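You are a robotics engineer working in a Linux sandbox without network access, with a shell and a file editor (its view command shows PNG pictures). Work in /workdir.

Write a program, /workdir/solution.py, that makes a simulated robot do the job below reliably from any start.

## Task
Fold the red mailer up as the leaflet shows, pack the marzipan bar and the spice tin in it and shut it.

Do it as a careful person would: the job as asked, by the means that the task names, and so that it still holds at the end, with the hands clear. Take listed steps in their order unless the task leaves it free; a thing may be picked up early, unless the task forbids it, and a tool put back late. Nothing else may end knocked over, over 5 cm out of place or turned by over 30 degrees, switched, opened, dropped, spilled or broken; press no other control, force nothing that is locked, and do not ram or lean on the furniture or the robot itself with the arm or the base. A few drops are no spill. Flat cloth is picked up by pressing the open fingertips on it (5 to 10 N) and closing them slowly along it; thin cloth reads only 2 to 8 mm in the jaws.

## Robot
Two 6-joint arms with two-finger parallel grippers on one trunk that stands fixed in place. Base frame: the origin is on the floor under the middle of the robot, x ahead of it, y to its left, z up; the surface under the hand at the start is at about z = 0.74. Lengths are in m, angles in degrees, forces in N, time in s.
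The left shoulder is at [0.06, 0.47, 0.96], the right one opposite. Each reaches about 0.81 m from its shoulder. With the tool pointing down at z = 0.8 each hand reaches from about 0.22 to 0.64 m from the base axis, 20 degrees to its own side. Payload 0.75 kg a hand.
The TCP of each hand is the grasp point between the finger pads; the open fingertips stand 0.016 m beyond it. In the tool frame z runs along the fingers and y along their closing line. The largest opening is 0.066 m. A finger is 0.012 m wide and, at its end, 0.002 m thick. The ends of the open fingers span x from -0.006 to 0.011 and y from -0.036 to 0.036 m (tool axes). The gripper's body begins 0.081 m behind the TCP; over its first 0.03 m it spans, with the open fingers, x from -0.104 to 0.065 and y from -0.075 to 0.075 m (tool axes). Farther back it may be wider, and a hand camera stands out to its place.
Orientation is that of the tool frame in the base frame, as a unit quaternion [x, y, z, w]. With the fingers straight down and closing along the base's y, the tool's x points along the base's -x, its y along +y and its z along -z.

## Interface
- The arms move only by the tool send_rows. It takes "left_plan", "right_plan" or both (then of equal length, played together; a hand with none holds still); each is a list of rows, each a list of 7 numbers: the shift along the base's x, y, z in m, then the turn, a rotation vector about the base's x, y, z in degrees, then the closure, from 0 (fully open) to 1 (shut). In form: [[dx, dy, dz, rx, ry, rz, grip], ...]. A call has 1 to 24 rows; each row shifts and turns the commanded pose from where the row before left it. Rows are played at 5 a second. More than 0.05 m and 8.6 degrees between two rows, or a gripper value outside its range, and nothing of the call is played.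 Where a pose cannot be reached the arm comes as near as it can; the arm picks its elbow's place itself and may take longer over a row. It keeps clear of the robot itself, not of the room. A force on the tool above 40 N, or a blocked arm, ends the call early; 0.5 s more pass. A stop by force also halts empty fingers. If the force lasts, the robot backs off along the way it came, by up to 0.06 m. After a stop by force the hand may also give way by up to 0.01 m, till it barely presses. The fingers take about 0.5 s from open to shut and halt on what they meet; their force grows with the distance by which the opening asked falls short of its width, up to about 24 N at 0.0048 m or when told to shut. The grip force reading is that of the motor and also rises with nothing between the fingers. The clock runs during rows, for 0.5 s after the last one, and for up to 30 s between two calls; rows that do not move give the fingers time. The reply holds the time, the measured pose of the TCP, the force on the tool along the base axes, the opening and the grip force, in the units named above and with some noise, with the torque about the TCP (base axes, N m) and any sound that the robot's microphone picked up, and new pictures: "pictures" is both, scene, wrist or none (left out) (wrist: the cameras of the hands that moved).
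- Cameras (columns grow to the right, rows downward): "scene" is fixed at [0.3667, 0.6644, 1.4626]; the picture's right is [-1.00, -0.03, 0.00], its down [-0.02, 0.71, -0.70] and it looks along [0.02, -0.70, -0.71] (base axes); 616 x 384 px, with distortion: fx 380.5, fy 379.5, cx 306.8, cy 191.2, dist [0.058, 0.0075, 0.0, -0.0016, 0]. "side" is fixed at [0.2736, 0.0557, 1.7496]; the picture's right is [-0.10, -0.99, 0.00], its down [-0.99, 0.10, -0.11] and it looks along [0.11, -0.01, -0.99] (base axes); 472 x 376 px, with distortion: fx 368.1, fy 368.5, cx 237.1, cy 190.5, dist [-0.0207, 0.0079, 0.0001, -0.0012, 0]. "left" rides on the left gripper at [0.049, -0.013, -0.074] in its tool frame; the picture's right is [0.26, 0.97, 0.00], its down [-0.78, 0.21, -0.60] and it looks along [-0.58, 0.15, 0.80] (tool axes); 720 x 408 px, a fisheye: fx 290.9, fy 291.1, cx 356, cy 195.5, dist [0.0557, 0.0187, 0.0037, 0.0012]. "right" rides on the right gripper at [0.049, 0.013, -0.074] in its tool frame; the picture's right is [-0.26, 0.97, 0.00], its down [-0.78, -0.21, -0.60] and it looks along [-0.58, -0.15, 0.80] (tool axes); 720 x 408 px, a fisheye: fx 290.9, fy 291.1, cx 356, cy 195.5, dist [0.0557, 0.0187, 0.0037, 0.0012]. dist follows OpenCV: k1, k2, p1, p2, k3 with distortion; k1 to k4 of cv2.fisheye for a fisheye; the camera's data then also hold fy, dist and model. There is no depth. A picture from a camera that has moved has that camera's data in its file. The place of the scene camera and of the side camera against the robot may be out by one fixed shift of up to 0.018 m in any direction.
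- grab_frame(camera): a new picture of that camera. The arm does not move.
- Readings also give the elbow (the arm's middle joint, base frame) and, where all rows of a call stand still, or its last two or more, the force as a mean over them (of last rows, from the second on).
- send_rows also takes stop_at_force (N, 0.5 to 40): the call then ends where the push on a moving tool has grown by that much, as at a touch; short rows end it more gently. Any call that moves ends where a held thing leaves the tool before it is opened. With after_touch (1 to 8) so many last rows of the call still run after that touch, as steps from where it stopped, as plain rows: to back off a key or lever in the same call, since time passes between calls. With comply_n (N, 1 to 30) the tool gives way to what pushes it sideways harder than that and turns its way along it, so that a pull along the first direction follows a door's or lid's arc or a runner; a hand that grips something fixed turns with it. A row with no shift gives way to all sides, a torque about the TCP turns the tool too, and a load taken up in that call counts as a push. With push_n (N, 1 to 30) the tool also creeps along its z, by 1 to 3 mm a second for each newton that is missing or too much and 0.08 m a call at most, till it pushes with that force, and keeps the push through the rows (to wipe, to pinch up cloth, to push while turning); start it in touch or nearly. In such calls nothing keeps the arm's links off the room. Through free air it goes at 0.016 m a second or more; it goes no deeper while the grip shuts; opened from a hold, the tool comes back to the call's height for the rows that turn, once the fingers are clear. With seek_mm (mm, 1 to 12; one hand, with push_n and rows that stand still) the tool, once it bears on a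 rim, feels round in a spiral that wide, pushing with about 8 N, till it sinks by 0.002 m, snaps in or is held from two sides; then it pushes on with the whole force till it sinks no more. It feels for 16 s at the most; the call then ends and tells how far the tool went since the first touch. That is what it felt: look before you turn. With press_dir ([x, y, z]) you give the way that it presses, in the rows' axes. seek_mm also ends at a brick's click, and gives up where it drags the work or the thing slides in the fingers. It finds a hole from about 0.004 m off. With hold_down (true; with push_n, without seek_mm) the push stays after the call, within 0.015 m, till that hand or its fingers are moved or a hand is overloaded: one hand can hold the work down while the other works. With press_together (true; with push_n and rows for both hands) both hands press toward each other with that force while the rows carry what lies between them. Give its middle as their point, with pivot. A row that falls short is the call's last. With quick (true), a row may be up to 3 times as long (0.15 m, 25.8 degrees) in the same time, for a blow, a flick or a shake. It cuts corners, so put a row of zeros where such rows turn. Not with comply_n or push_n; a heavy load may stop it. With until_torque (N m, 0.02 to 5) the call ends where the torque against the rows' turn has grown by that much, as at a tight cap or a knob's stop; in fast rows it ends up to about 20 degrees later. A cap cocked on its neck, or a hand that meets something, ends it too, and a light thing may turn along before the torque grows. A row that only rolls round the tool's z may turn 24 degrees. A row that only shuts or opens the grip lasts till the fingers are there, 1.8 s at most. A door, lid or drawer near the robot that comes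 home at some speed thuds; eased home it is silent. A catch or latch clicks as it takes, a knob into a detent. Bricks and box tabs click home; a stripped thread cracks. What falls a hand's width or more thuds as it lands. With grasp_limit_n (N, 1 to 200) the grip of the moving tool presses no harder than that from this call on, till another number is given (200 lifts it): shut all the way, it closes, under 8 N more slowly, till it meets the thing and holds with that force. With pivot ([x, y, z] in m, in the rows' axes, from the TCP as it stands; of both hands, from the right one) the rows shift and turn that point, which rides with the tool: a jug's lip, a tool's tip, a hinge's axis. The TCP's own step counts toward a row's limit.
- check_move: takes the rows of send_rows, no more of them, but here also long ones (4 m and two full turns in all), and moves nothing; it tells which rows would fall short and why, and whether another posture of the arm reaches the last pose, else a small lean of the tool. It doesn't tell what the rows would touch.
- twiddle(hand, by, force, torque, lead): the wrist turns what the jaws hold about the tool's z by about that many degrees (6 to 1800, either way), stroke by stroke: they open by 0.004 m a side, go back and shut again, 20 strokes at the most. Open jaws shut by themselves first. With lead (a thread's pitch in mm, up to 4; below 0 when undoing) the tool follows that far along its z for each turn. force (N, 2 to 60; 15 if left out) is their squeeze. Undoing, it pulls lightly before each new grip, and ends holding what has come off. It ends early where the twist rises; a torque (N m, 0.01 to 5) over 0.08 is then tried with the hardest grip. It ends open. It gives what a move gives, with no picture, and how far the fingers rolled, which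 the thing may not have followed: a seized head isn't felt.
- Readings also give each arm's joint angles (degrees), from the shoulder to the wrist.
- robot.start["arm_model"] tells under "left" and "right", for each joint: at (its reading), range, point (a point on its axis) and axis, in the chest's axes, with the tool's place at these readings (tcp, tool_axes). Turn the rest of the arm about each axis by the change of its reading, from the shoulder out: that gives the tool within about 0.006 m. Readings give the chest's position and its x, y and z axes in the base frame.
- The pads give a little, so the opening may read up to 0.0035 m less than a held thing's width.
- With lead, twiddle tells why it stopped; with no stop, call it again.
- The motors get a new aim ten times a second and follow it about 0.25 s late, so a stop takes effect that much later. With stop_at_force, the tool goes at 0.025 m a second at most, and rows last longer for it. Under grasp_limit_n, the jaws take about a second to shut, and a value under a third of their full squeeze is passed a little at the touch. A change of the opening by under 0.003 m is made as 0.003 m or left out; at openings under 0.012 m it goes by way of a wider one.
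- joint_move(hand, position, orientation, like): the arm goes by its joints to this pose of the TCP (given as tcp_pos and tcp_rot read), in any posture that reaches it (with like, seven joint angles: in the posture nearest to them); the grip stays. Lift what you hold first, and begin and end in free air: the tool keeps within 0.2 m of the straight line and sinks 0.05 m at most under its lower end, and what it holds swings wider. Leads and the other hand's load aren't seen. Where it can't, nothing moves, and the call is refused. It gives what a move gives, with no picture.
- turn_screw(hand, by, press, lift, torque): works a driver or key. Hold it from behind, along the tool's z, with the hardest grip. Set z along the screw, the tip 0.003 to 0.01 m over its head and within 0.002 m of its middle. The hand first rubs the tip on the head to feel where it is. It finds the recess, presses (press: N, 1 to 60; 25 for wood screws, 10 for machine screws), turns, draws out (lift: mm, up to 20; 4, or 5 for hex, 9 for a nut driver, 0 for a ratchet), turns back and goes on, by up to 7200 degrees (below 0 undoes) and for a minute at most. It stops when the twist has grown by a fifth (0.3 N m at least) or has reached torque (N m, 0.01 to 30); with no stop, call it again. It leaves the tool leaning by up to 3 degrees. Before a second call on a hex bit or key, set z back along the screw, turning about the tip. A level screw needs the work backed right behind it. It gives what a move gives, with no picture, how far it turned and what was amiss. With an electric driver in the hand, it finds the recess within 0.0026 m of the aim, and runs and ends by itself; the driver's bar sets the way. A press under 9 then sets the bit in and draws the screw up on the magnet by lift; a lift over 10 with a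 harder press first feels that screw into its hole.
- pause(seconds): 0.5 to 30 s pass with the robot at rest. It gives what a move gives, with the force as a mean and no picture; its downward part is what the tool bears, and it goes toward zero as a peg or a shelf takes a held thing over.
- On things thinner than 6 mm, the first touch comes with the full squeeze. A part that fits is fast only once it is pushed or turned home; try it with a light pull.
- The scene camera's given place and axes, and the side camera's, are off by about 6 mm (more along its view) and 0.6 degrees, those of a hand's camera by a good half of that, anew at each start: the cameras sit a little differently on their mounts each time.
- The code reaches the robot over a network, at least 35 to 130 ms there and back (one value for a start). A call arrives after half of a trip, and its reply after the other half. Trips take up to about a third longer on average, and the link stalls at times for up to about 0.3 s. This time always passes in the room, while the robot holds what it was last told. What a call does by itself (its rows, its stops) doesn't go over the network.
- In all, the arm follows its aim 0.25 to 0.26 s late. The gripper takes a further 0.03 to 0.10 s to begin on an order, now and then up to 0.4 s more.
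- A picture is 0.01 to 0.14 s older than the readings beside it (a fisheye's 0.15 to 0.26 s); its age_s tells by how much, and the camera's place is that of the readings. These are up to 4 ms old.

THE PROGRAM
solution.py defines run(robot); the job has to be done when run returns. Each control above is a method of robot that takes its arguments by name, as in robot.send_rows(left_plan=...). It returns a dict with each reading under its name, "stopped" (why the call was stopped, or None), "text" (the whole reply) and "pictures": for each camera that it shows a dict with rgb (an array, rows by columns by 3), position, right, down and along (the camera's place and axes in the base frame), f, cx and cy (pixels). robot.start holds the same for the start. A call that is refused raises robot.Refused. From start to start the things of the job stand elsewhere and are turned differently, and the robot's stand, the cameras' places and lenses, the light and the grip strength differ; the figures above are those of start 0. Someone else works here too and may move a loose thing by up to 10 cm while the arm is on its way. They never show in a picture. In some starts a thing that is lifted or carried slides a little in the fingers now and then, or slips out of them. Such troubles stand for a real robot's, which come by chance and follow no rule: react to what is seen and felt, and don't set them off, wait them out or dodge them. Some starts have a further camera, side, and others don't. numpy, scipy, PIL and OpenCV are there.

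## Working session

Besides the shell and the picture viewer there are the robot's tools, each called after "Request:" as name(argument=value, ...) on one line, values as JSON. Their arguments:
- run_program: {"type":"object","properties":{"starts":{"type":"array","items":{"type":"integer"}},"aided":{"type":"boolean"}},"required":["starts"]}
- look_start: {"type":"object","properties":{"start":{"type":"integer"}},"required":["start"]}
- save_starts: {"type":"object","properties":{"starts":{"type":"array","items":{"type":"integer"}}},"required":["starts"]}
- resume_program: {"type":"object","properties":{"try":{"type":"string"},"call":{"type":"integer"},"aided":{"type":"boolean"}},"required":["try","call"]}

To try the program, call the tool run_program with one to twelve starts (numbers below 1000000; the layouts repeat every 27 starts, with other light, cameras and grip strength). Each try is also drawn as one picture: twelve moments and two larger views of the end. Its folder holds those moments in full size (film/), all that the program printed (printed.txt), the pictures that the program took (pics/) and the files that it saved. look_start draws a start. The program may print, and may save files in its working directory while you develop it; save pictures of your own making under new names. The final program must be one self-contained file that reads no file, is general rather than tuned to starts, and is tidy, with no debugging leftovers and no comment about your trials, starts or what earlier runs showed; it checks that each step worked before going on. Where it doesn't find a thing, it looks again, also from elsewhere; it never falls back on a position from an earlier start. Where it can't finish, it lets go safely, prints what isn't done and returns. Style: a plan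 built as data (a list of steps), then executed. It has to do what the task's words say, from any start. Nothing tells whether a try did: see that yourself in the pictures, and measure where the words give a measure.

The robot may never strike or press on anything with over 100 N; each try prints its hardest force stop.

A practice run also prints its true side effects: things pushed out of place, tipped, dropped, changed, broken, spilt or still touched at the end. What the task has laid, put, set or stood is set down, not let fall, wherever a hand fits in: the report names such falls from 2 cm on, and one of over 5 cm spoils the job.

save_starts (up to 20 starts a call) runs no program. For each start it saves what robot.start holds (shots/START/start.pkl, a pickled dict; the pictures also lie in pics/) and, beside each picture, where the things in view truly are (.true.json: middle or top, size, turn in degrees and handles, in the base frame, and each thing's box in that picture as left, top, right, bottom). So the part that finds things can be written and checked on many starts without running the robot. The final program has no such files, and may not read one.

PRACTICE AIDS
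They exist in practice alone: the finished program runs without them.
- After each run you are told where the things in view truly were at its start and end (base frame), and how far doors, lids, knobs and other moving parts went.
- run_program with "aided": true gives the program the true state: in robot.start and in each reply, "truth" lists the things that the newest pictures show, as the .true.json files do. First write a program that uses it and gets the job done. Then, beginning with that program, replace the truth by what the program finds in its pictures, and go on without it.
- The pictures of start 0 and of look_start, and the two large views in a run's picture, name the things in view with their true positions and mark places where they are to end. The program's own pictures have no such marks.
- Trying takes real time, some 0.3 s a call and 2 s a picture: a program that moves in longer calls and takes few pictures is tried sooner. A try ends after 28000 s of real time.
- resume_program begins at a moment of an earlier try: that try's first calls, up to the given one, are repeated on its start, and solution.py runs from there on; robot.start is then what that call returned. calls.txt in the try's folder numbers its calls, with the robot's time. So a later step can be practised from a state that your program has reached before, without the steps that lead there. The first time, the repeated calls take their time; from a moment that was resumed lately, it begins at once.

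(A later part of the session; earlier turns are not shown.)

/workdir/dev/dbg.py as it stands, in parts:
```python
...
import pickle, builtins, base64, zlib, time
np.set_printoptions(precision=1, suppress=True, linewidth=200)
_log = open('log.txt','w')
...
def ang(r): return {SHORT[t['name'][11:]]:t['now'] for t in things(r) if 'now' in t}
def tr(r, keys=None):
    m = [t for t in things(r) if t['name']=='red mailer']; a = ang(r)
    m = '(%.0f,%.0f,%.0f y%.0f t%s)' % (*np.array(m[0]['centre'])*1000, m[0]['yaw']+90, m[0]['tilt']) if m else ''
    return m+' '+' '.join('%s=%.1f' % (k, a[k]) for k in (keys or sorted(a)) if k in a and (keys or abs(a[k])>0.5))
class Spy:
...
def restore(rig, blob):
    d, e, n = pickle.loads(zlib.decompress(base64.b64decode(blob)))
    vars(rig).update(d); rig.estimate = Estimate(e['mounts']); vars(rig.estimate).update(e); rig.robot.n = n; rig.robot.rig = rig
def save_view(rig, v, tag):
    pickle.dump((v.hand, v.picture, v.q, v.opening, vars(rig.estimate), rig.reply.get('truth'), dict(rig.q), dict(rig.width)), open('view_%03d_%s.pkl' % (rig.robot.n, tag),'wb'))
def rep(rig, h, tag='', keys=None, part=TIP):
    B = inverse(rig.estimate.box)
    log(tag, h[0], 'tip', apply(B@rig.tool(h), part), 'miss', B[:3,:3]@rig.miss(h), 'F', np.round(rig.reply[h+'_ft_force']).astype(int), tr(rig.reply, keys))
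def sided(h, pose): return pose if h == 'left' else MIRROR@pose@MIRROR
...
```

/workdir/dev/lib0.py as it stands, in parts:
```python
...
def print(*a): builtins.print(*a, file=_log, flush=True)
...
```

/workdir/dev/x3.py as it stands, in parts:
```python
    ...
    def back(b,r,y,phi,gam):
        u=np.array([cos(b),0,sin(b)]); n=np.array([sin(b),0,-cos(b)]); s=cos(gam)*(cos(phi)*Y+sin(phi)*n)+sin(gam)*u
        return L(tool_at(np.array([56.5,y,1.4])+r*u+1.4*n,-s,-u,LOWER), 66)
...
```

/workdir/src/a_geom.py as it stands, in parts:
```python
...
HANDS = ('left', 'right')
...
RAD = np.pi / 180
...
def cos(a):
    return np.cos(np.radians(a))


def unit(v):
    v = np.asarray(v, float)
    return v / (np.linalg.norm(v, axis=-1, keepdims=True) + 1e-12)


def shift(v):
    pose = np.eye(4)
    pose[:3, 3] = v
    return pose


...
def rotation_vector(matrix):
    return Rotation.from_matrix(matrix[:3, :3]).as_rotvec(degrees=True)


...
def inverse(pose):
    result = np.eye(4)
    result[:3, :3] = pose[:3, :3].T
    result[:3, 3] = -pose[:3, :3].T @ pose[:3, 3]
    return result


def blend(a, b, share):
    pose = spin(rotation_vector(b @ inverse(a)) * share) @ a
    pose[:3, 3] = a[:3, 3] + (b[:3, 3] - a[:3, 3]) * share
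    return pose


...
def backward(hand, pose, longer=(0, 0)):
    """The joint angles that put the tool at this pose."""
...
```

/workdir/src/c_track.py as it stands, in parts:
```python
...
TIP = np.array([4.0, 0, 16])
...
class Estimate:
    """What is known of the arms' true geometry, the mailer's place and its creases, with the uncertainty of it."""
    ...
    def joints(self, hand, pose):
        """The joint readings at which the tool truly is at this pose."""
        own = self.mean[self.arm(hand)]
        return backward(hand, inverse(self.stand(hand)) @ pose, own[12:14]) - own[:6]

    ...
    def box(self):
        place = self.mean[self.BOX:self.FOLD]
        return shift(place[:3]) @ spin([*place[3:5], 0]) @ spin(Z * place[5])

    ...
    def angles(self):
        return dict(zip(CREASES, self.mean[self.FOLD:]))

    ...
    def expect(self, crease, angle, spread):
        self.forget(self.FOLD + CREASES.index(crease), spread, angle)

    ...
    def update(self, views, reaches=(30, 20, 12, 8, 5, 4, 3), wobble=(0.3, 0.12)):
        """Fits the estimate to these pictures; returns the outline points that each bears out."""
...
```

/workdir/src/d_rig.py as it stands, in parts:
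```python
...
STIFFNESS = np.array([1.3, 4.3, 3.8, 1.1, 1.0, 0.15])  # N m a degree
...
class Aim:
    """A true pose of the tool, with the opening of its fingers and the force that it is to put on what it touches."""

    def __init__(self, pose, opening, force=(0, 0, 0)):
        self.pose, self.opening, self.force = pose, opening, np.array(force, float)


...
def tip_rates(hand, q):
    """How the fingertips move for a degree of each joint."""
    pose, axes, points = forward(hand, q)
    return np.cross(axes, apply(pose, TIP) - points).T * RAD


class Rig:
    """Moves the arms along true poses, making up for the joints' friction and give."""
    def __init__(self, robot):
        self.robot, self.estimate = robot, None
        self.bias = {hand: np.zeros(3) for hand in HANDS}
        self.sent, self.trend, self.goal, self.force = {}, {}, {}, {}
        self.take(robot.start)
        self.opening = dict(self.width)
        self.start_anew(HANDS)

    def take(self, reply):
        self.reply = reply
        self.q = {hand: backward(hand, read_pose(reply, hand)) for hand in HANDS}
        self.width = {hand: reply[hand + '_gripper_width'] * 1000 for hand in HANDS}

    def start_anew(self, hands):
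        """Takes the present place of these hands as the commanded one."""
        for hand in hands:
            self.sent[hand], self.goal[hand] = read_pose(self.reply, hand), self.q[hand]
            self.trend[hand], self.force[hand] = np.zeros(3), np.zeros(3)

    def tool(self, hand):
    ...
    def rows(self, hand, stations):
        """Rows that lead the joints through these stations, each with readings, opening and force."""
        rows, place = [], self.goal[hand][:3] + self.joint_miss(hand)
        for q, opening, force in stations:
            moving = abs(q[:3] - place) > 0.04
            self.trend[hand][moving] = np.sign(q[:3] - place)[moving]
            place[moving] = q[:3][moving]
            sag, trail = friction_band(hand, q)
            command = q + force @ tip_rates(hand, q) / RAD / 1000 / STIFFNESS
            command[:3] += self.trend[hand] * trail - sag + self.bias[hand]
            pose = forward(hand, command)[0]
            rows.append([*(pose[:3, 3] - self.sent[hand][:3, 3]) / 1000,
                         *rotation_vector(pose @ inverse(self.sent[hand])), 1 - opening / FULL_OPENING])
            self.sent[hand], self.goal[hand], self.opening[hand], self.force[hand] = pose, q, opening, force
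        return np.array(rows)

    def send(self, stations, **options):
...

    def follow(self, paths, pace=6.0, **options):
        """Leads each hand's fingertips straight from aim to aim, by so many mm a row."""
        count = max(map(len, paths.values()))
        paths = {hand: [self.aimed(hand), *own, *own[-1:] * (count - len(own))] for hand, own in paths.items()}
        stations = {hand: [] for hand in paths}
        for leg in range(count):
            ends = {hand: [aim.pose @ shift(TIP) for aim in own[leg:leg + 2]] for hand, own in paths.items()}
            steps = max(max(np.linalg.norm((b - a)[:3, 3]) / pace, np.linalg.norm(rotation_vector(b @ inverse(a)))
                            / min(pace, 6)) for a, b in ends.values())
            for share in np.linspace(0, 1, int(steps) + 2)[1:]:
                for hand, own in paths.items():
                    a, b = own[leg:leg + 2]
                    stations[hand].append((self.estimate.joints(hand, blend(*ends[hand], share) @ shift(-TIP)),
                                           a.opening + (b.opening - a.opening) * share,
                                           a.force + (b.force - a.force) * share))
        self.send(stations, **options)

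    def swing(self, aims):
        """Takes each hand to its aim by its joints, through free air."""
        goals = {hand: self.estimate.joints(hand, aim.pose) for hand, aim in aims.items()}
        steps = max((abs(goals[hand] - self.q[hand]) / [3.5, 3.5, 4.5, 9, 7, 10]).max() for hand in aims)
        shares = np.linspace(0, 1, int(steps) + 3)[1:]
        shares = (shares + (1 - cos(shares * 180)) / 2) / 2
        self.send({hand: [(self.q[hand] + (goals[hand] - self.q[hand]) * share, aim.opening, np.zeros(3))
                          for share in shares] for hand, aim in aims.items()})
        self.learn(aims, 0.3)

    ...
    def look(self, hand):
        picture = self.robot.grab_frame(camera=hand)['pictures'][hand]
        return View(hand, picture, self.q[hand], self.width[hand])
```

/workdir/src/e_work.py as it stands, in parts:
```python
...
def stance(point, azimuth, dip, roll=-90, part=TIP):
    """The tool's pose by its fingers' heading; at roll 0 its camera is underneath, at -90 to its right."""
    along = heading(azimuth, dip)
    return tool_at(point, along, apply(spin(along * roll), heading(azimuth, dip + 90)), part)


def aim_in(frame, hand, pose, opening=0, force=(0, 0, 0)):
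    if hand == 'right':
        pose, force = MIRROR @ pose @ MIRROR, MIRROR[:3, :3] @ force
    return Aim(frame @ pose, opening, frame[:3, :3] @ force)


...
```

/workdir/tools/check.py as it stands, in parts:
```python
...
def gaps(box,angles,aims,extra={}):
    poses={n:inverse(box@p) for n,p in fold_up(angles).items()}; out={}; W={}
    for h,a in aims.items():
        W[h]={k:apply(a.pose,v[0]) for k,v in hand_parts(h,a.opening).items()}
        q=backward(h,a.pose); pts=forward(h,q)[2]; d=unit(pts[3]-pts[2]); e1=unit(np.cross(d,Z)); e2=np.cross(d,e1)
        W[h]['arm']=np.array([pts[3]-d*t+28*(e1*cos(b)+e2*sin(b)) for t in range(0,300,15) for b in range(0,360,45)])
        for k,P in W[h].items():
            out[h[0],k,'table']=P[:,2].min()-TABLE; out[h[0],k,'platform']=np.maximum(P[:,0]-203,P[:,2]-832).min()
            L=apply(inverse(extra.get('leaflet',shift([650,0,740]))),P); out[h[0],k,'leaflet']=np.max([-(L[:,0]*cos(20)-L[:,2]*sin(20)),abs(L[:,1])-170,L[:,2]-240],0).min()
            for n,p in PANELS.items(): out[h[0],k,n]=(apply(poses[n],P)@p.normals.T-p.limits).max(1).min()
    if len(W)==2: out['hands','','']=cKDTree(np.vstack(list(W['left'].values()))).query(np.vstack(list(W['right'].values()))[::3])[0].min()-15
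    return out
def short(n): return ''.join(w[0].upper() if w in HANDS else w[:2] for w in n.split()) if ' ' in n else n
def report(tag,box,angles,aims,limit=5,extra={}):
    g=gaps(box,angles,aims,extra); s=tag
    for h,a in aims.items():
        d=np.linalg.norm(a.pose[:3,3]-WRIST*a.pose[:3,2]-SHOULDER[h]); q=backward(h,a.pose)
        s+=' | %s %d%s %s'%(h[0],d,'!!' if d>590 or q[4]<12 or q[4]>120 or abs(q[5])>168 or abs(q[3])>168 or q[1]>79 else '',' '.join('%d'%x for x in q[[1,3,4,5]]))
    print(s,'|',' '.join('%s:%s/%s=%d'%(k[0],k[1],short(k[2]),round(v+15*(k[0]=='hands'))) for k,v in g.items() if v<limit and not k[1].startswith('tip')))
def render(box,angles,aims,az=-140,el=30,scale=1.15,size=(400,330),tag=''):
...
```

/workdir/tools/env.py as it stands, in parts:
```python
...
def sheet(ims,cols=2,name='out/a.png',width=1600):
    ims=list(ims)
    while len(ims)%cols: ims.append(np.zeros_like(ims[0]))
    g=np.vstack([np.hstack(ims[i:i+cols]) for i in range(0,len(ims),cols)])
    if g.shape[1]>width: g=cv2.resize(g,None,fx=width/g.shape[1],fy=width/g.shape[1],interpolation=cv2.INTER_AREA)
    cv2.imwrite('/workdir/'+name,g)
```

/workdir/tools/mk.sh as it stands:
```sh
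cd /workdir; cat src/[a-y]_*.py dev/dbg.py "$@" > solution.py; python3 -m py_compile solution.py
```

Request:
run_program(starts=[5,20,24], aided=true)

```text
start 5: the program ran to its end; ended at 91 s after 51 calls; force stops 0; side effects: none; picture: runs/014_start5/film.png
truly, at the start (base frame, m): red mailer middle [0.318, -0.026, 0.741], turned -97.0 degrees; marzipan bar middle [0.429, 0.366, 0.749], turned -18.0 degrees; red mailer inside top [0.322, -0.026, 0.743], turned -97.0 degrees; spice tin middle [0.493, -0.297, 0.749], turned 163.0 degrees; red mailer left wall top middle [0.337, 0.138, 0.741], turned to 0.0 degrees (shut 90.0, open 0.0); red mailer left outer wall middle [0.333, 0.103, 0.741], turned to -0.0 degrees (shut 90.0, open 0.0); red mailer left inner wall middle [0.341, 0.172, 0.741], turned to 0.0 degrees (shut 90.0, open 0.0); red mailer left front ear middle [0.246, 0.104, 0.741], turned to -0.0 degrees (shut 90.0, open 0.0); red mailer left back ear middle [0.418, 0.083, 0.741], turned to 0.0 degrees (shut 90.0, open 0.0); red mailer front wall middle [0.231, -0.015, 0.741], turned to 0.0 degrees (shut 90.0, open 0.0); red mailer back wall middle [0.405, -0.036, 0.741], turned to -0.0 degrees (shut 90.0, open 0.0); red mailer left lid wing middle [0.504, 0.063, 0.741], turned to 0.0 degrees (shut 90.0, open 0.0); red mailer right outer wall middle [0.302, -0.155, 0.741], turned to -0.0 degrees (shut 90.0, open 0.0); red mailer right wall top middle [0.298, -0.189, 0.741], turned to 0.0 degrees (shut 90.0, open 0.0); red mailer right inner wall middle [0.294, -0.223, 0.741], turned to 0.0 degrees (shut 90.0, open 0.0); red mailer right back ear middle [0.389, -0.155, 0.741], turned to 0.0 degrees (shut 90.0, open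 0.0)
truly, at the end (base frame, m): red mailer middle [0.333, 0.001, 0.741], turned -89.0 degrees; marzipan bar middle [0.429, 0.366, 0.749], turned -18.0 degrees; red mailer inside top [0.337, 0.001, 0.743], turned -89.0 degrees; spice tin middle [0.493, -0.297, 0.749], turned 163.0 degrees; red mailer right inner wall middle [0.338, -0.198, 0.742], turned to -0.0 degrees (shut 90.0, open 0.0); red mailer left inner wall middle [0.328, 0.2, 0.742], turned to -0.0 degrees (shut 90.0, open 0.0); red mailer right wall top middle [0.337, -0.164, 0.742], turned to -0.0 degrees (shut 90.0, open 0.0); red mailer left wall top middle [0.329, 0.166, 0.742], turned to -0.0 degrees (shut 90.0, open 0.0); red mailer right outer wall middle [0.336, -0.129, 0.742], turned to 0.1 degrees (shut 90.0, open 0.0); red mailer left outer wall middle [0.33, 0.131, 0.742], turned to 0.0 degrees (shut 90.0, open 0.0); red mailer left back ear middle [0.413, 0.123, 0.757], turned to 0.1 degrees (shut 90.0, open 0.0); red mailer right back ear middle [0.418, -0.117, 0.757], turned to 0.0 degrees (shut 90.0, open 0.0); red mailer right front ear middle [0.25, -0.121, 0.742], turned to 0.0 degrees (shut 90.0, open 0.0); red mailer left lid wing middle [0.485, 0.114, 0.808], turned to 12.2 degrees (shut 90.0, open 0.0); red mailer left front ear middle [0.244, 0.119, 0.742], turned to 0.0 degrees (shut 90.0, open 0.0); red mailer right lid wing middle [0.494, -0.106, 0.803], turned to -1.4 degrees (shut 90.0, open 0.0)
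truly, parts that move: red mailer left wall top turns from 90 (shut) to 0 (open) degrees: 0 at the start, 0 to 0 on the way, -0 at the end; red mailer left outer wall turns from 90 (shut) to 0 (open) degrees: -0 at the start, -0 to 0.1 on the way, 0 at the end; red mailer left inner wall turns from 90 (shut) to 0 (open) degrees: 0 at the start, 0 to 0 on the way, -0 at the end; red mailer left front ear turns from 90 (shut) to 0 (open) degrees: -0 at the start, -0 to -0 on the way, 0 at the end; red mailer left back ear turns from 90 (shut) to 0 (open) degrees: 0 at the start, 0 to 0.1 on the way, 0.1 at the end; red mailer front wall turns from 90 (shut) to 0 (open) degrees: 0 at the start, 0 to 0.1 on the way, 0.1 at the end; red mailer back wall turns from 90 (shut) to 0 (open) degrees: -0 at the start, -0 to 71.6 on the way, 31.6 at the end; red mailer left lid wing turns from 90 (shut) to 0 (open) degrees: 0 at the start, 0 to 30.5 on the way, 12.2 at the end

start 20: the program ran to its end; ended at 94 s after 53 calls; force stops 0; side effects: none; picture: runs/014_start20/film.png
truly, at the start (base frame, m): red mailer middle [0.353, 0.016, 0.741], turned -94.0 degrees; marzipan bar middle [0.4, 0.388, 0.749], turned -38.0 degrees; red mailer inside top [0.357, 0.016, 0.743], turned -94.0 degrees; spice tin middle [0.433, -0.27, 0.749], turned -153.0 degrees; red mailer right back ear middle [0.43, -0.11, 0.741], turned to 0.0 degrees (shut 90.0, open 0.0); red mailer right outer wall middle [0.343, -0.113, 0.741], turned to -0.0 degrees (shut 90.0, open 0.0); red mailer right wall top middle [0.341, -0.148, 0.741], turned to 0.0 degrees (shut 90.0, open 0.0); red mailer right inner wall middle [0.338, -0.182, 0.741], turned to 0.0 degrees (shut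 90.0, open 0.0); red mailer right lid wing middle [0.519, -0.107, 0.741], turned to 0.0 degrees (shut 90.0, open 0.0); red mailer right front ear middle [0.258, -0.097, 0.741], turned to -0.0 degrees (shut 90.0, open 0.0); red mailer back wall middle [0.441, 0.01, 0.741], turned to -0.0 degrees (shut 90.0, open 0.0); red mailer lid middle [0.527, 0.003, 0.741], turned to -0.0 degrees (shut 90.0, open 0.0); red mailer front wall middle [0.265, 0.023, 0.741], turned to 0.0 degrees (shut 90.0, open 0.0); red mailer left outer wall middle [0.362, 0.146, 0.741], turned to -0.0 degrees (shut 90.0, open 0.0); red mailer left front ear middle [0.275, 0.142, 0.741], turned to -0.0 degrees (shut 90.0, open 0.0); red mailer left wall top middle [0.365, 0.181, 0.741], turned to 0.0 degrees (shut 90.0, open 0.0)
truly, at the end (base frame, m): red mailer middle [0.333, 0.008, 0.742], turned -86.0 degrees; marzipan bar middle [0.4, 0.388, 0.749], turned -38.0 degrees; red mailer inside top [0.337, 0.009, 0.743], turned -86.0 degrees; spice tin middle [0.433, -0.27, 0.749], turned -153.0 degrees; red mailer right inner wall middle [0.347, -0.19, 0.742], turned to -0.0 degrees (shut 90.0, open 0.0); red mailer left inner wall middle [0.319, 0.207, 0.742], turned to -0.0 degrees (shut 90.0, open 0.0); red mailer left wall top middle [0.321, 0.173, 0.742], turned to -0.0 degrees (shut 90.0, open 0.0); red mailer right wall top middle [0.345, -0.156, 0.742], turned to -0.0 degrees (shut 90.0, open 0.0); red mailer left back ear middle [0.406, 0.134, 0.758], turned to 0.1 degrees (shut 90.0, open 0.0); red mailer left outer wall middle [0.324, 0.138, 0.742], turned to 0.1 degrees (shut 90.0, open 0.0); red mailer right outer wall middle [0.342, -0.121, 0.742], turned to 0.1 degrees (shut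 90.0, open 0.0); red mailer left lid wing middle [0.478, 0.128, 0.81], turned to 13.8 degrees (shut 90.0, open 0.0); red mailer right front ear middle [0.255, -0.117, 0.742], turned to 0.0 degrees (shut 90.0, open 0.0); red mailer right back ear middle [0.423, -0.106, 0.758], turned to 0.1 degrees (shut 90.0, open 0.0); red mailer left front ear middle [0.238, 0.122, 0.742], turned to 0.0 degrees (shut 90.0, open 0.0); red mailer right lid wing middle [0.497, -0.091, 0.805], turned to -1.4 degrees (shut 90.0, open 0.0)
truly, parts that move: red mailer right back ear turns from 90 (shut) to 0 (open) degrees: 0 at the start, 0 to 0.1 on the way, 0.1 at the end; red mailer right outer wall turns from 90 (shut) to 0 (open) degrees: -0 at the start, -0 to 0.1 on the way, 0.1 at the end; red mailer right wall top turns from 90 (shut) to 0 (open) degrees: 0 at the start, 0 to 0 on the way, -0 at the end; red mailer right inner wall turns from 90 (shut) to 0 (open) degrees: 0 at the start, 0 to 0 on the way, -0 at the end; red mailer right lid wing turns from 90 (shut) to 0 (open) degrees: 0 at the start, -1.4 to 0.1 on the way, -1.4 at the end; red mailer right front ear turns from 90 (shut) to 0 (open) degrees: -0 at the start, -0 to -0 on the way, 0 at the end; red mailer back wall turns from 90 (shut) to 0 (open) degrees: -0 at the start, -0 to 75.6 on the way, 32.9 at the end; red mailer lid turns from 90 (shut) to 0 (open) degrees: -0 at the start, -3.9 to 5 on the way, -0.5 at the end

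start 24: the program ran to its end; ended at 91 s after 52 calls; force stops 0; side effects: none; picture: runs/014_start24/film.png
truly, at the start (base frame, m): red mailer middle [0.298, -0.027, 0.741], turned -99.0 degrees; marzipan bar middle [0.441, 0.357, 0.749], turned 18.0 degrees; red mailer inside top [0.302, -0.028, 0.743], turned -99.0 degrees; spice tin middle [0.348, -0.334, 0.749], turned -141.0 degrees; red mailer right outer wall middle [0.278, -0.156, 0.741], turned to -0.0 degrees (shut 90.0, open 0.0); red mailer right wall top middle [0.273, -0.19, 0.741], turned to 0.0 degrees (shut 90.0, open 0.0); red mailer left front ear middle [0.231, 0.105, 0.741], turned to -0.0 degrees (shut 90.0, open 0.0); red mailer left wall top middle [0.324, 0.136, 0.741], turned to 0.0 degrees (shut 90.0, open 0.0); red mailer right back ear middle [0.365, -0.159, 0.741], turned to 0.0 degrees (shut 90.0, open 0.0); red mailer left outer wall middle [0.318, 0.101, 0.741], turned to -0.0 degrees (shut 90.0, open 0.0); red mailer right inner wall middle [0.267, -0.224, 0.741], turned to 0.0 degrees (shut 90.0, open 0.0); red mailer left inner wall middle [0.329, 0.169, 0.741], turned to 0.0 degrees (shut 90.0, open 0.0); red mailer right front ear middle [0.194, -0.132, 0.741], turned to -0.0 degrees (shut 90.0, open 0.0); red mailer left back ear middle [0.403, 0.078, 0.741], turned to 0.0 degrees (shut 90.0, open 0.0); red mailer right lid wing middle [0.454, -0.163, 0.741], turned to 0.0 degrees (shut 90.0, open 0.0); red mailer back wall middle [0.385, -0.041, 0.741], turned to -0.0 degrees (shut 90.0, open 0.0)
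truly, at the end (base frame, m): red mailer middle [0.334, -0.013, 0.742], turned -97.0 degrees; marzipan bar middle [0.441, 0.357, 0.749], turned 18.0 degrees; red mailer inside top [0.338, -0.013, 0.743], turned -97.0 degrees; spice tin middle [0.348, -0.334, 0.749], turned -141.0 degrees; red mailer right inner wall middle [0.31, -0.21, 0.742], turned to -0.0 degrees (shut 90.0, open 0.0); red mailer left inner wall middle [0.358, 0.185, 0.742], turned to -0.0 degrees (shut 90.0, open 0.0); red mailer right wall top middle [0.314, -0.176, 0.742], turned to -0.0 degrees (shut 90.0, open 0.0); red mailer left wall top middle [0.354, 0.151, 0.742], turned to -0.0 degrees (shut 90.0, open 0.0); red mailer right outer wall middle [0.318, -0.142, 0.742], turned to 0.2 degrees (shut 90.0, open 0.0); red mailer left outer wall middle [0.35, 0.116, 0.742], turned to 0.1 degrees (shut 90.0, open 0.0); red mailer left front ear middle [0.263, 0.117, 0.742], turned to 0.0 degrees (shut 90.0, open 0.0); red mailer right back ear middle [0.405, -0.142, 0.742], turned to 0.2 degrees (shut 90.0, open 0.0); red mailer right front ear middle [0.233, -0.121, 0.742], turned to 0.0 degrees (shut 90.0, open 0.0); red mailer left back ear middle [0.435, 0.096, 0.742], turned to 0.1 degrees (shut 90.0, open 0.0); red mailer right lid wing middle [0.494, -0.144, 0.742], turned to 0.2 degrees (shut 90.0, open 0.0); red mailer front wall middle [0.247, -0.002, 0.742], turned to 0.1 degrees (shut 90.0, open 0.0)
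truly, parts that move: red mailer right outer wall turns from 90 (shut) to 0 (open) degrees: -0 at the start, -0 to 0.3 on the way, 0.2 at the end; red mailer right wall top turns from 90 (shut) to 0 (open) degrees: 0 at the start, 0 to 0 on the way, -0 at the end; red mailer left front ear turns from 90 (shut) to 0 (open) degrees: -0 at the start, -0 to -0 on the way, 0 at the end; red mailer left wall top turns from 90 (shut) to 0 (open) degrees: 0 at the start, 0 to 0 on the way, -0 at the end; red mailer right back ear turns from 90 (shut) to 0 (open) degrees: 0 at the start, 0 to 0.2 on the way, 0.2 at the end; red mailer left outer wall turns from 90 (shut) to 0 (open) degrees: -0 at the start, -0 to 0.3 on the way, 0.1 at the end; red mailer right inner wall turns from 90 (shut) to 0 (open) degrees: 0 at the start, 0 to 0 on the way, -0 at the end; red mailer left inner wall turns from 90 (shut) to 0 (open) degrees: 0 at the start, 0 to 0 on the way, -0 at the end
```

```bash
cd /workdir; for d in $(ls -d runs/* | tail -3); do echo == $d; grep -v '^miss' $d/log.txt | cut -c1-220; done
```

```text
== runs/014_start20
[212, 222, 249, 177, 213, 224, 133, 153] [0.24, 0.27, 0.27, 0.19, 0.37, 0.26, 0.15, 0.15] [355.4  19.9 740.    0.    0.   -3.7] (353,16,741 y-4 t0) 
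KEPT cal call 12 t 15.0
pressed l tip [34.6 87.7  3.5] miss [0.2 0.3 0.7] F [-3  4 14] (353,16,741 y-4 t0) 
pressed r tip [ 44.7 -82.9   3.1] miss [-0.7 -0.7  0.3] F [-5 -4 14] (353,16,741 y-4 t0) 
drag l tip [33.1 87.4  3.8] miss [4.9 4.8 1. ] F [ 8 -4 -1] (352,16,741 y-4 t0) 
drag r tip [ 40.7 -88.    3.6] miss [-1.3 -1.2  0.8] F [ 7  8 -2] (352,16,741 y-4 t0) 
drag l tip [29.4 85.2  3.7] miss [7.4 7.3 0.9] F [ 8 -2  0] (349,13,741 y-4 t0) 
drag r tip [ 36.6 -92.6   3.7] miss [-2.  -1.3  0.9] F [ 7  6 -1] (349,13,741 y-4 t0) 
drag l tip [22.3 81.6  3.5] miss [6.6 8.5 0.7] F [ 8 -1  0] (344,9,742 y-3 t0) 
drag r tip [ 32.8 -97.8   3.5] miss [-2.3 -2.   0.7] F [7 6 0] (344,9,742 y-3 t0) 
drag l tip [19.2 78.7  3.7] miss [ 9.6 10.5  0.9] F [4 1 2] (342,6,741 y-3 t0) 
drag r tip [  30.8 -101.3    3.5] miss [-0.8 -1.   0.7] F [5 6 0] (342,6,741 y-3 t0) 
WATCH dragged [146, 119] [343.1   9.5 740.    0.    0.   -1.8] {} (341,6,741 y-2 t0) 
KEPT A call 22 t 32.0
down l tip [186.8 142.    2.5] miss [1.  1.  1.2] F [-5  2  9] (342,6,742 y-2 t0) B=-0.0 lid=0.0 Lw=0.0 Lbe=0.0 Ro=0.0
down r tip [174.3  -9.5   2.4] miss [-0.7  0.5 -0.4] F [-9 -9 19] (342,6,742 y-2 t0) B=-0.0 lid=0.0 Lw=0.0 Lbe=0.0 Ro=0.0
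push l tip [186.1 137.7   2.6] miss [ 0.1 -1.2  0.3] F [-5  9  4] (342,6,742 y-2 t0) B=-0.0 lid=0.0 Lw=0.1 Lbe=0.0 Ro=0.0
arc l tip [185.8 127.7  33.7] miss [ 0.2  4.8 -4.7] F [-1  5 -4] (342,6,741 y-2 t0) B=-0.0 lid=0.0 Lw=34.1 Lbe=0.1 Ro=0.0
off l tip [186.5 146.1   7.5] miss [0.7 1.2 0.2] F [-11   4   6] (342,7,742 y-2 t0) B=-0.0 lid=0.0 Lw=12.8 Lbe=0.1 Ro=0.0
under l tip [191.3 137.1   2.4] miss [ 5.9 10.1 -1. ] F [-9  5  7] (342,7,741 y-2 t0) B=0.0 lid=-0.0 Lw=12.8 Lbe=0.1 Ro=0.0 F=0.1
hold r tip [ 15.2 -26.5   3.1] miss [ 0.2 -1.5  0.3] F [ 0 -2 15] (342,7,741 y-2 t0) B=0.0 lid=-0.0 Lw=12.8 Lbe=0.1 Ro=0.0 F=0.1
KEPT under call 36 t 62.7
(3, 125, 108, -35, 0) l tip [182.4 111.3   3. ] miss [ 1.5  3.5 -3.4] F [15 -5 -9] (342,7,741 y-2 t0) B=0.3 lid=-0.0 Lw=17.2 Lbe=0.1 Ro=0.0 F=0.1
(8, 110, 85, -32, 0) l tip [166.   88.8   9.5] miss [ 1.   3.8 -5.7] F [ 13  -5 -10] (342,7,741 y-2 t0) B=3.8 lid=1.7 Lw=25.3 Lbe=0.1 Ro=0.0 F=0.1
(20, 88, 70, -25, 5) l tip [148.2  82.7  22.3] miss [ 9.1 12.3 -7.9] F [ 14  -3 -13] (342,7,741 y-2 t0) B=13.5 lid=4.5 Lw=19.2 Lbe=0.1 Ro=0.0 F=0.1
(45, 75, 70, -12, 12) l tip [121.4  79.5  50. ] miss [11.3  8.8 -3.2] F [ 14  -5 -12] (342,7,741 y-2 t0) B=38.4 lid=5.0 Lw=15.0 Lbe=0.1 Ro=0.0 F=0.1
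(70, 62, 68, 3, 18) l tip [88.8 77.  56.8] miss [ 9.9  8.2 -1.9] F [ 11  -4 -11] (342,7,741 y-2 t0) B=62.3 lid=2.7 Lw=14.0 Lbe=0.1 Ro=0.0 F=0.1
(90, 55, 65, 18, 22) l tip [77.6 77.3 59.1] miss [19.3 11.   3.2] F [ 8  2 -8] (339,8,741 y0 t0) B=69.7 lid=-2.2 Lw=14.0 Lbe=0.1 Ro=0.0 F=0.1
(115, 54, 65, 38.0, 22) l tip [59.7 80.3 55.1] miss [23.4 13.9  4.8] F [16 -1 -5] (332,9,741 y4 t0) B=75.6 lid=-3.9 Lw=14.0 Lbe=0.1 Ro=0.1 F=0.1
rest l tip [111.2 157.5  44. ] miss [ 0.7 -2.4 -0.9] F [ 9 -3 -9] (333,9,741 y4 t0) B=33.0 lid=-0.5 Lw=13.8 Lbe=0.1 Ro=0.1 F=0.1
WATCH half [5, 24] [343.1  10.5 740.    0.    0.   -1.4] {'back': 66, 'lid': 3, 'left wing': 12} (333,8,742 y4 t0) Lw=13.8 Rw=-1.4
KEPT half call 53 t 93.4
== runs/014_start24
[211, 225, 236, 206, 225, 197, 130, 151] [0.38, 0.22, 0.25, 0.2, 0.37, 0.22, 0.15, 0.18] [295.1 -22.5 740.   -0.   -0.   -8.8] (298,-27,741 y-9 t0) 
KEPT cal call 12 t 14.3
pressed l tip [28.  91.   4.1] miss [1.5 0.8 1.3] F [-6  9 12] (298,-27,741 y-9 t0) 
pressed r tip [ 54.6 -78.3   3.7] miss [ 2.1 -0.4  0.9] F [-3 -4  8] (298,-27,741 y-9 t0) 
drag l tip [30.2 95.4  4.4] miss [-2.  -2.7  1.6] F [ 2 -6 -4] (303,-24,742 y-8 t0) 
drag r tip [ 62.8 -68.5   3.3] miss [-1.6  0.3  0.5] F [-7 -7 10] (303,-24,742 y-8 t0) 
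drag l tip [ 34.3 102.6   4.5] miss [-3.3 -3.4  1.7] F [ 2 -4 -2] (311,-20,741 y-6 t0) 
drag r tip [ 74.2 -58.7   3.3] miss [-2.1  0.8  0.5] F [-6 -6  9] (311,-20,741 y-6 t0) 
drag l tip [ 39.7 108.9   3.9] miss [-3.4 -5.   1.1] F [-1 -4  6] (319,-16,741 y-5 t0) 
drag r tip [ 86.1 -49.6   3. ] miss [-2.   0.5  0.2] F [-7 -7 12] (319,-16,741 y-5 t0) 
drag l tip [ 42.3 113.8   3.7] miss [-6.3 -7.7  0.9] F [-3 -3  9] (327,-14,741 y-2 t0) 
drag r tip [ 98.4 -40.5   2.9] miss [-1.4  0.2  0.1] F [-9 -8 11] (327,-14,741 y-2 t0) 
WATCH dragged [117, 144] [323.7  -7.8 740.   -0.   -0.   -1.7] {} (328,-13,741 y-2 t0) 
KEPT A call 22 t 32.7
down l tip [185.2 140.8   1.5] miss [-0.5 -0.1  0.2] F [-12   6   9] (328,-13,742 y-2 t0) B=-0.0 lid=0.0 Lw=0.2 Lbe=0.0 Ro=0.0
down r tip [174.7  -9.8   1.5] miss [-0.3  0.2 -1.3] F [-8 -6 20] (328,-13,742 y-2 t0) B=-0.0 lid=0.0 Lw=0.2 Lbe=0.0 Ro=0.0
push l tip [185.2 137.7   1.5] miss [-0.6 -1.1  0.3] F [-12  10   7] (328,-13,742 y-2 t0) B=-0.0 lid=0.0 Lw=0.1 Lbe=0.0 Ro=0.0
arc l tip [174.7 110.9  30. ] miss [-11.5 -11.7  -7.1] F [ 1  0 -7] (328,-13,742 y-2 t0) B=-0.0 lid=0.0 Lw=0.0 Lbe=0.1 Ro=0.0
off l tip [185.6 143.8   6.3] miss [-0.2 -1.2 -0. ] F [-11   6   6] (328,-13,742 y-2 t0) B=-0.0 lid=0.0 Lw=0.1 Lbe=0.1 Ro=0.0
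under l tip [192.8 138.2   1.6] miss [ 7.3 11.1 -0.8] F [-11   9   7] (329,-12,741 y-2 t0) B=0.0 lid=0.0 Lw=0.0 Lbe=0.1 Ro=0.0 F=0.1
hold r tip [ 14.9 -25.4   2.9] miss [-0.1 -0.4  0.1] F [-3 -6 19] (329,-12,741 y-2 t0) B=0.0 lid=0.0 Lw=0.0 Lbe=0.1 Ro=0.0 F=0.1
KEPT under call 36 t 63.2
(3, 125, 108, -35, 0) l tip [193.  128.3   2.4] miss [12.5 20.3 -4.1] F [14  0 -9] (332,-13,741 y-5 t0) B=0.1 lid=-0.1 Lw=-0.0 Lbe=0.1 Ro=0.2 F=0.1
(8, 110, 85, -32, 0) l tip [194.9 121.5  11.9] miss [30.3 36.1 -3.5] F [16  4 -8] (334,-13,741 y-7 t0) B=0.0 lid=0.0 Lw=8.4 Lbe=0.1 Ro=0.3 F=0.1
(20, 88, 70, -25, 5) l tip [139.6  70.   28.7] miss [ 0.2  0.2 -1.2] F [ 11  -8 -10] (334,-13,741 y-7 t0) B=0.0 lid=0.2 Lw=2.3 Lbe=0.1 Ro=0.3 F=0.1
(45, 75, 70, -12, 12) l tip [110.6  70.   52.2] miss [ 0.4  0.1 -1. ] F [ 8 -6 -9] (334,-13,741 y-7 t0) B=0.0 lid=0.2 Lw=2.3 Lbe=0.1 Ro=0.3 F=0.1
(70, 62, 68, 3, 18) l tip [78.8 69.2 56. ] miss [ 0.1  1.5 -2.5] F [ 3 -2  2] (334,-13,741 y-7 t0) B=0.0 Lw=2.3 Lbe=0.1 Ro=0.3 F=0.1
(90, 55, 65, 18, 22) l tip [58.  64.8 56.3] miss [0.3 0.2 0.5] F [ 0  0 -7] (334,-13,741 y-7 t0) B=0.0 Lbe=0.1 Ro=0.3 F=0.1
(90, 54, 65, 18.0, 22) l tip [57.8 64.7 55. ] miss [ 0.   0.3 -0. ] F [-7  4  5] (334,-13,741 y-7 t0) B=0.0 Lbe=0.1 Ro=0.3 F=0.1
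rest l tip [111.3 159.8  45.7] miss [0.7 0.  0.8] F [  9  -3 -10] (334,-13,741 y-7 t0) B=0.0 Lw=2.3 Lbe=0.1 Ro=0.3 F=0.1
WATCH half [11, 45] [321.2  -7.3 740.   -0.   -0.   -3.7] {'back': 44, 'lid': 3, 'left wing': 12} (334,-13,742 y-7 t0) 
KEPT half call 52 t 90.5
== runs/014_start5
[207, 233, 196, 233, 186, 179, 109, 148] [0.23, 0.18, 0.18, 0.2, 0.35, 0.25, 0.18, 0.2] [318.2 -27.3 740.    0.   -0.   -7.4] (318,-26,741 y-7 t0) 
KEPT cal call 12 t 14.7
pressed l tip [28.7 89.2  3.6] miss [-0.  -0.3  0.8] F [-7  8 16] (318,-26,741 y-7 t0) 
pressed r tip [ 52.  -81.    3.6] miss [ 1.4 -1.9  0.8] F [-8 -8 12] (318,-26,741 y-7 t0) 
drag l tip [27.9 97.1  3.6] miss [-1.3 -0.5  0.8] F [ 5 -6 -3] (322,-20,741 y-6 t0) 
drag r tip [ 58.1 -72.7   3.7] miss [ 1.7 -2.5  0.9] F [ -9 -10  13] (322,-20,741 y-6 t0) 
drag l tip [ 27.6 105.3   3.6] miss [-1.9 -0.5  0.8] F [ 4 -6 -2] (327,-14,741 y-4 t0) 
drag r tip [ 64.2 -63.7   3.5] miss [ 2.  -2.6  0.7] F [ -8 -11  14] (327,-14,741 y-4 t0) 
drag l tip [ 28.1 113.9   3.5] miss [-1.8  0.2  0.7] F [ 4 -6 -4] (332,-8,742 y-3 t0) 
drag r tip [ 70.9 -54.2   3.8] miss [ 3.  -2.2  1. ] F [ -9 -10  15] (332,-8,742 y-3 t0) 
drag l tip [ 28.5 120.7   3.8] miss [-1.7 -1.   1. ] F [ 4 -6 -4] (336,-3,741 y-2 t0) 
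drag r tip [ 76.9 -45.7   3.7] miss [ 3.4 -2.9  0.9] F [ -9 -10  14] (336,-3,741 y-2 t0) 
WATCH dragged [97, 131] [336.   -1.8 740.    0.   -0.   -2.1] {} (336,-2,742 y-2 t0) 
KEPT A call 22 t 32.6
down l tip [185.6 141.7   1.6] miss [0.2 0.7 0.2] F [-14   6  12] (338,-1,742 y-2 t0) B=-0.0 lid=0.0 Lw=0.0 Lbe=0.0 Ro=0.0
down r tip [175.9  -9.8   1.9] miss [ 0.9  0.2 -0.9] F [ 4  4 17] (338,-1,742 y-2 t0) B=-0.0 lid=0.0 Lw=0.0 Lbe=0.0 Ro=0.0
push l tip [186.6 139.1   2. ] miss [1.  0.2 0.6] F [-12  10   7] (338,-1,742 y-2 t0) B=-0.0 lid=0.0 Lw=0.1 Lbe=0.0 Ro=0.0
arc l tip [185.7 131.   30. ] miss [ 0.5  7.  -8.5] F [-2  8 -5] (338,-1,742 y-2 t0) B=-0.0 lid=0.0 Lw=30.5 Lbe=0.1 Ro=0.0
off l tip [185.1 145.4   5.2] miss [-0.6  0.4 -1.3] F [-11   5   6] (338,-1,742 y-2 t0) B=-0.0 lid=0.0 Lw=10.7 Lbe=0.1 Ro=0.0
under l tip [185.2 127.6   2.3] miss [-0.6  0.7 -0.1] F [-10   5   6] (338,-1,741 y-2 t0) B=0.0 lid=-0.0 Lw=10.7 Lbe=0.1 Ro=0.0 F=0.0
hold r tip [ 15.2 -25.7   2.9] miss [ 0.2 -0.7  0.1] F [-4 -7 20] (338,-1,741 y-2 t0) B=0.0 lid=-0.0 Lw=10.7 Lbe=0.1 Ro=0.0 F=0.0
KEPT under call 34 t 61.1
(3, 125, 108, -35, 0) l tip [182.4 112.2   5.6] miss [ 1.5  4.3 -0.9] F [13 -5 -8] (338,-1,741 y-2 t0) B=1.2 lid=0.2 Lw=18.3 Lbe=0.1 Ro=0.0 F=0.0
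(8, 110, 85, -32, 0) l tip [170.2  93.   12.7] miss [ 5.   8.1 -2.6] F [ 14  -3 -10] (338,-1,741 y-2 t0) B=4.8 lid=2.2 Lw=24.6 Lbe=0.1 Ro=0.0 F=0.0
(20, 88, 70, -25, 5) l tip [152.9  85.5  26.1] miss [13.8 15.  -4.1] F [ 15  -3 -12] (338,-1,741 y-2 t0) B=14.8 lid=4.5 Lw=19.7 Lbe=0.1 Ro=0.0 F=0.0
(45, 75, 70, -12, 12) l tip [124.   81.1  54.1] miss [13.8 10.3  0.7] F [ 14  -4 -11] (338,-1,741 y-2 t0) B=39.7 lid=5.0 Lw=13.9 Lbe=0.1 Ro=0.0 F=0.0
(70, 62, 68, 3, 18) l tip [93.  76.6 62.1] miss [14.1  7.8  3.3] F [11 -3 -9] (338,-1,741 y-2 t0) B=61.9 lid=3.8 Lw=12.2 Lbe=0.1 Ro=0.0 F=0.0
(90, 55, 65, 18, 22) l tip [81.6 78.  62.6] miss [23.3 11.6  6.6] F [ 8  3 -6] (336,0,741 y0 t0) B=69.8 lid=-2.1 Lw=12.2 Lbe=0.1 Ro=0.0 F=0.0
(100, 54, 65, 26.0, 22) l tip [74.8 80.3 60.6] miss [25.4 13.6  6.3] F [ 8  2 -7] (333,1,741 y1 t0) B=71.6 lid=-3.0 Lw=12.2 Lbe=0.1 Ro=0.1 F=0.1
rest l tip [111.3 159.3  46.3] miss [ 0.7 -0.4  1.3] F [ 9 -3 -9] (333,1,741 y1 t0) B=32.2 lid=-0.0 Lw=12.3 Lbe=0.1 Ro=0.1 F=0.1
WATCH half [78, 72] [333.6   0.2 740.    0.   -0.    0.9] {'back': 40, 'lid': 3, 'left wing': 12} (333,1,741 y1 t0) Lw=12.2 Rw=-1.4
KEPT half call 51 t 90.5
```

```bash
cd /workdir && python3 - <<'P'
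import re
s=open('src/d_rig.py').read()
s=s.replace('''    """A true pose of the tool, with the opening of its fingers and the force that it is to put on what it touches."""

    def __init__(self, pose, opening, force=(0, 0, 0)):
        self.pose, self.opening, self.force = pose, opening, np.array(force, float)
''','''    """A true pose of the tool, with the opening of its fingers and the force that it is to press with."""

    def __init__(self, pose, opening, force=(0, 0, 0)):
        self.pose, self.opening, self.force = pose, opening, np.array(force, float)
''')
s=s.replace('''        self.sent, self.trend, self.goal, self.force = {}, {}, {}, {}
''','''        self.sent, self.trend, self.goal, self.force, self.load = {}, {}, {}, {}, {}
''')
s=s.replace('''            self.trend[hand], self.force[hand] = np.zeros(3), np.zeros(3)
''','''            self.trend[hand], self.force[hand], self.load[hand] = np.zeros((3, 3))
''')
s=s.replace('''            command = q + force @ tip_rates''','''            command = q + (force + self.load[hand]) @ tip_rates''')
a=s.index('    def follow('); b=s.index('    def swing(')
s=s[:a]+'''    def stations(self, paths, pace):
        """The stations that lead each hand's fingertips straight from aim to aim, by so many mm a row."""
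        count = max(map(len, paths.values()))
        paths = {hand: [self.aimed(hand), *own, *own[-1:] * (count - len(own))] for hand, own in paths.items()}
        stations = {hand: [] for hand in paths}
        for leg in range(count):
            ends = {hand: [aim.pose @ shift(TIP) for aim in own[leg:leg + 2]] for hand, own in paths.items()}
            steps = max(max(np.linalg.norm((b - a)[:3, 3]) / pace, np.linalg.norm(rotation_vector(b @ inverse(a)))
                            / min(pace, 6)) for a, b in ends.values())
            for share in np.linspace(0, 1, int(steps) + 2)[1:]:
                for hand, own in paths.items():
                    a, b = own[leg:leg + 2]
                    stations[hand].append((self.estimate.joints(hand, blend(*ends[hand], share) @ shift(-TIP)),
                                           a.opening + (b.opening - a.opening) * share,
                                           a.force + (b.force - a.force) * share))
        return stations

    def follow(self, paths, pace=6.0, **options):
        """Moves softly: a hand gives way to what it meets."""
        for hand in paths:
            self.force[hand], self.load[hand] = self.force[hand] + self.load[hand], np.zeros(3)
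        self.send(self.stations(paths, pace), **options)

    def drive(self, paths, limit, pace=5.0, rows=3, holder=None):
        """Moves firmly: every few rows each hand takes up, with up to so many N, the load that holds it back.

        A holder stays where it presses and bears the sideways part of the other hand's load."""
        stations = self.stations(paths, pace)
        for first in range(0, max(map(len, stations.values())), rows):
            part = {hand: own[first:first + rows] for hand, own in stations.items()}
            if holder:
                self.load[holder] = -sum(self.load[hand] for hand in paths) * [1, 1, 0]
                part[holder] = [(self.goal[holder], self.opening[holder], self.force[holder])]
            self.send(part)
            for hand in paths:
                rates, pressing = tip_rates(hand, self.goal[hand]), unit(self.force[hand])
                across = np.eye(3) - np.outer(pressing, pressing)
                give = rates / STIFFNESS @ rates.T / RAD / 1000
                load = self.load[hand] - 0.8 * across @ np.linalg.solve(give, across @ self.miss(hand))
                self.load[hand] = load * min(1, limit / (np.linalg.norm(load) + 1e-9))

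'''+s[b:]
s=s.replace('''        shares = (shares + (1 - cos(shares * 180)) / 2) / 2
''','''        shares = (shares + (1 - cos(shares * 180)) / 2) / 2
        self.load.update({hand: np.zeros(3) for hand in aims})
''')
open('src/d_rig.py','w').write(s)
s=open('dev/dbg.py').read()
s=s.replace("vars(rig).update(d);","vars(rig).update(d); rig.take(rig.robot.start);")
s=s.replace("""np.round(rig.reply[h+'_ft_force']).astype(int), tr(rig.reply, keys))""","""np.round(rig.reply[h+'_ft_force']).astype(int), 'L', np.round(B[:3,:3]@rig.load[h]).astype(int), tr(rig.reply, keys))""")
s=s.replace("np.set_printoptions(precision=1, suppress=True, linewidth=200)","np.set_printoptions(precision=1, suppress=True, linewidth=200, formatter={'float': lambda v: '%.1f' % v, 'int': str})")
s+='''def folded(aim, **folds): aim.folds = {k.replace('_',' '): v for k, v in folds.items()}; return aim
def watch(rig, tag, hands=HANDS):
    E = rig.estimate; V = [rig.look(h) for h in hands]
    for v in V: save_view(rig, v, tag+v.hand[0])
    res = E.update(V); log('WATCH', tag, [len(r[2]) for r in res], E.mean[E.BOX:E.FOLD], {k: round(float(v)) for k, v in E.angles.items() if abs(v) > 2}, tr(rig.reply))
def shot(rig, *cams):
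    for c in cams or ('scene',): rig.robot.grab_frame(camera=c)
def resumed(robot):
    rig = Rig(Spy(robot)); t = robot.start['time_s']; p = robot.start['left_tcp_pos']
    restore(rig, STATES[min(STATES, key=lambda k: abs(k[0]-t)+abs(k[1]-p[0])*100)]); return rig
'''
open('dev/dbg.py','w').write(s)
P
cat > tools/st.py <<'E'
# usage: st.py RUN:name ... -> dev/st.py with STATES
import sys,pickle,zlib,base64,glob
out={}
for a in sys.argv[1:]:
    r,n=a.split(':')
    for d in glob.glob('/workdir/runs/'+r+'*'):
        try: raw=open(f'{d}/state_{n}.pkl','rb').read()
        except OSError: continue
        c=pickle.loads(raw)[2]; H=[h for h in pickle.load(open(d+'/hist.pkl','rb')) if h[0]<=c][-1][2]
        out[(H['time_s'],H['left_tcp_pos'][0])]=base64.b64encode(zlib.compress(raw)).decode(); print(d.split('/')[-1],'call',c,'t',H['time_s'])
open('/workdir/dev/st.py','w').write('STATES = %r\n'%out)
E
cat > tools/dry.py <<'E'
# dry run: dry(func, box, angles, start aims) checks every aim that func(rig) passes through
exec(open('/workdir/tools/check.py').read())
def log(*a): pass
rep=shot=keep=watch=lambda *a,**k: None
def folded(aim, **folds): aim.folds = {k.replace('_',' '): v for k, v in folds.items()}; return aim
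class Dry(Rig):
    def __init__(s, box, angles, quiet):
        s.estimate=E=Estimate({}); E.mean[E.BOX:E.BOX+2]=box[:2]; E.mean[E.BOX+5]=box[2]; s.ang=dict(angles); s.at={}; s.ims=[]; s.n=0; s.quiet=quiet; s.load={h:np.zeros(3) for h in HANDS}; s.force=dict(s.load)
        for k,v in angles.items(): E.expect(k,v,1)
        s.width={h:0 for h in HANDS}; s.moments=[]
    def aimed(s,h): return s.at[h]
    def tool(s,h): return s.at[h].pose
    def miss(s,h): return np.zeros(3)
    def settle(s,*a,**k): pass
    def learn(s,*a,**k): pass
    def swing(s,aims): s.follow({h:[a] for h,a in aims.items()})
    def drive(s,paths,*a,**k): s.follow(paths)
    def follow(s,paths,*a,**k):
        for i in range(max(map(len,paths.values()))):
            for h,p in paths.items(): s.at[h]=p[min(i,len(p)-1)]; s.ang.update(getattr(s.at[h],'folds',{})); s.width[h]=s.at[h].opening
            s.n+=1; s.moments.append((s.estimate.box,dict(s.ang),dict(s.at)))
            f={short(k):round(v) for h in paths for k,v in getattr(s.at[h],'folds',{}).items()}
            report('%d %s'%(s.n,' '.join('%s%d'%kv for kv in f.items())),*s.moments[-1],quiet=s.quiet)
def dry(func,box=(335,0,0),angles={},quiet=True,show=(),az=150,el=30,cols=4,**kw):
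    r=Dry(box,angles,quiet); func(r,**kw)
    if show: sheet([render(*r.moments[i-1],az=az,el=el,tag=str(i)) for i in show],cols)
    return r
E
python3 - <<'P'
s=open('/workdir/tools/check.py').read()
s=s.replace("def report(tag,box,angles,aims,limit=5,extra={}):","def report(tag,box,angles,aims,limit=5,extra={},quiet=False):")
s=s.replace("""    print(s,'|',' '.join('%s:%s/%s=%d'%(k[0],k[1],short(k[2]),round(v+15*(k[0]=='hands'))) for k,v in g.items() if v<limit and not k[1].startswith('tip')))""",
"""    t=' '.join('%s:%s/%s=%d'%(k[0],k[1],short(k[2]),round(v+15*(k[0]=='hands'))) for k,v in g.items() if v<(limit if not k[1].startswith('fing') else 0.5) and (not k[1].startswith('tip') or v<-1 and k[2]!='table' and 0))
    if t or '!!' in s or not quiet: print(s,'|',t)""")
s=s.replace("shift([650,0,740])","shift([645,0,740])")
open('/workdir/tools/check.py','w').write(s)
P
cat > /tmp/s.py <<'E'
exec(open('/workdir/tools/dry.py').read())
B=shift([335,0,740]); best=[]
import itertools
for (x,y),az,dip,roll in itertools.product([(-15,0),(-15,30),(-15,55)],[-90,-70,-50,-30],[42,52],[-90,-45,0,45,90,135,180,-135]):
    a=aim_in(B,'right',stance([x,y,2.8],az,dip,roll)); q=backward('right',a.pose)
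    if q[4]<12 or q[4]>120 or abs(q[5])>168 or abs(q[3])>168: continue
    top=0
    for b in (100,110,115,120,125,130,135,140):
        g=gaps(B,{'back':b},{'right':a})
        if min(v for k,v in g.items() if not k[1].startswith(('tip','fing')) or k[2] not in('floor','table'))<4: break
        top=b
    best.append((top,x,y,az,dip,roll))
for b in sorted(best)[::-1][:14]: print(b)
E
time python3 /tmp/s.py
```

```text
(100, -15, 55, -70, 42, -90)
(0, -15, 55, -30, 52, 180)
(0, -15, 55, -30, 52, 135)
(0, -15, 55, -30, 52, 90)
(0, -15, 55, -30, 52, 45)
(0, -15, 55, -30, 52, 0)
(0, -15, 55, -30, 52, -45)
(0, -15, 55, -30, 52, -90)
(0, -15, 55, -30, 52, -135)
(0, -15, 55, -30, 42, 180)
(0, -15, 55, -30, 42, 135)
(0, -15, 55, -30, 42, 90)
(0, -15, 55, -30, 42, 45)
(0, -15, 55, -30, 42, 0)
real	0m2.703s
user	0m2.561s
sys	0m0.131s
```

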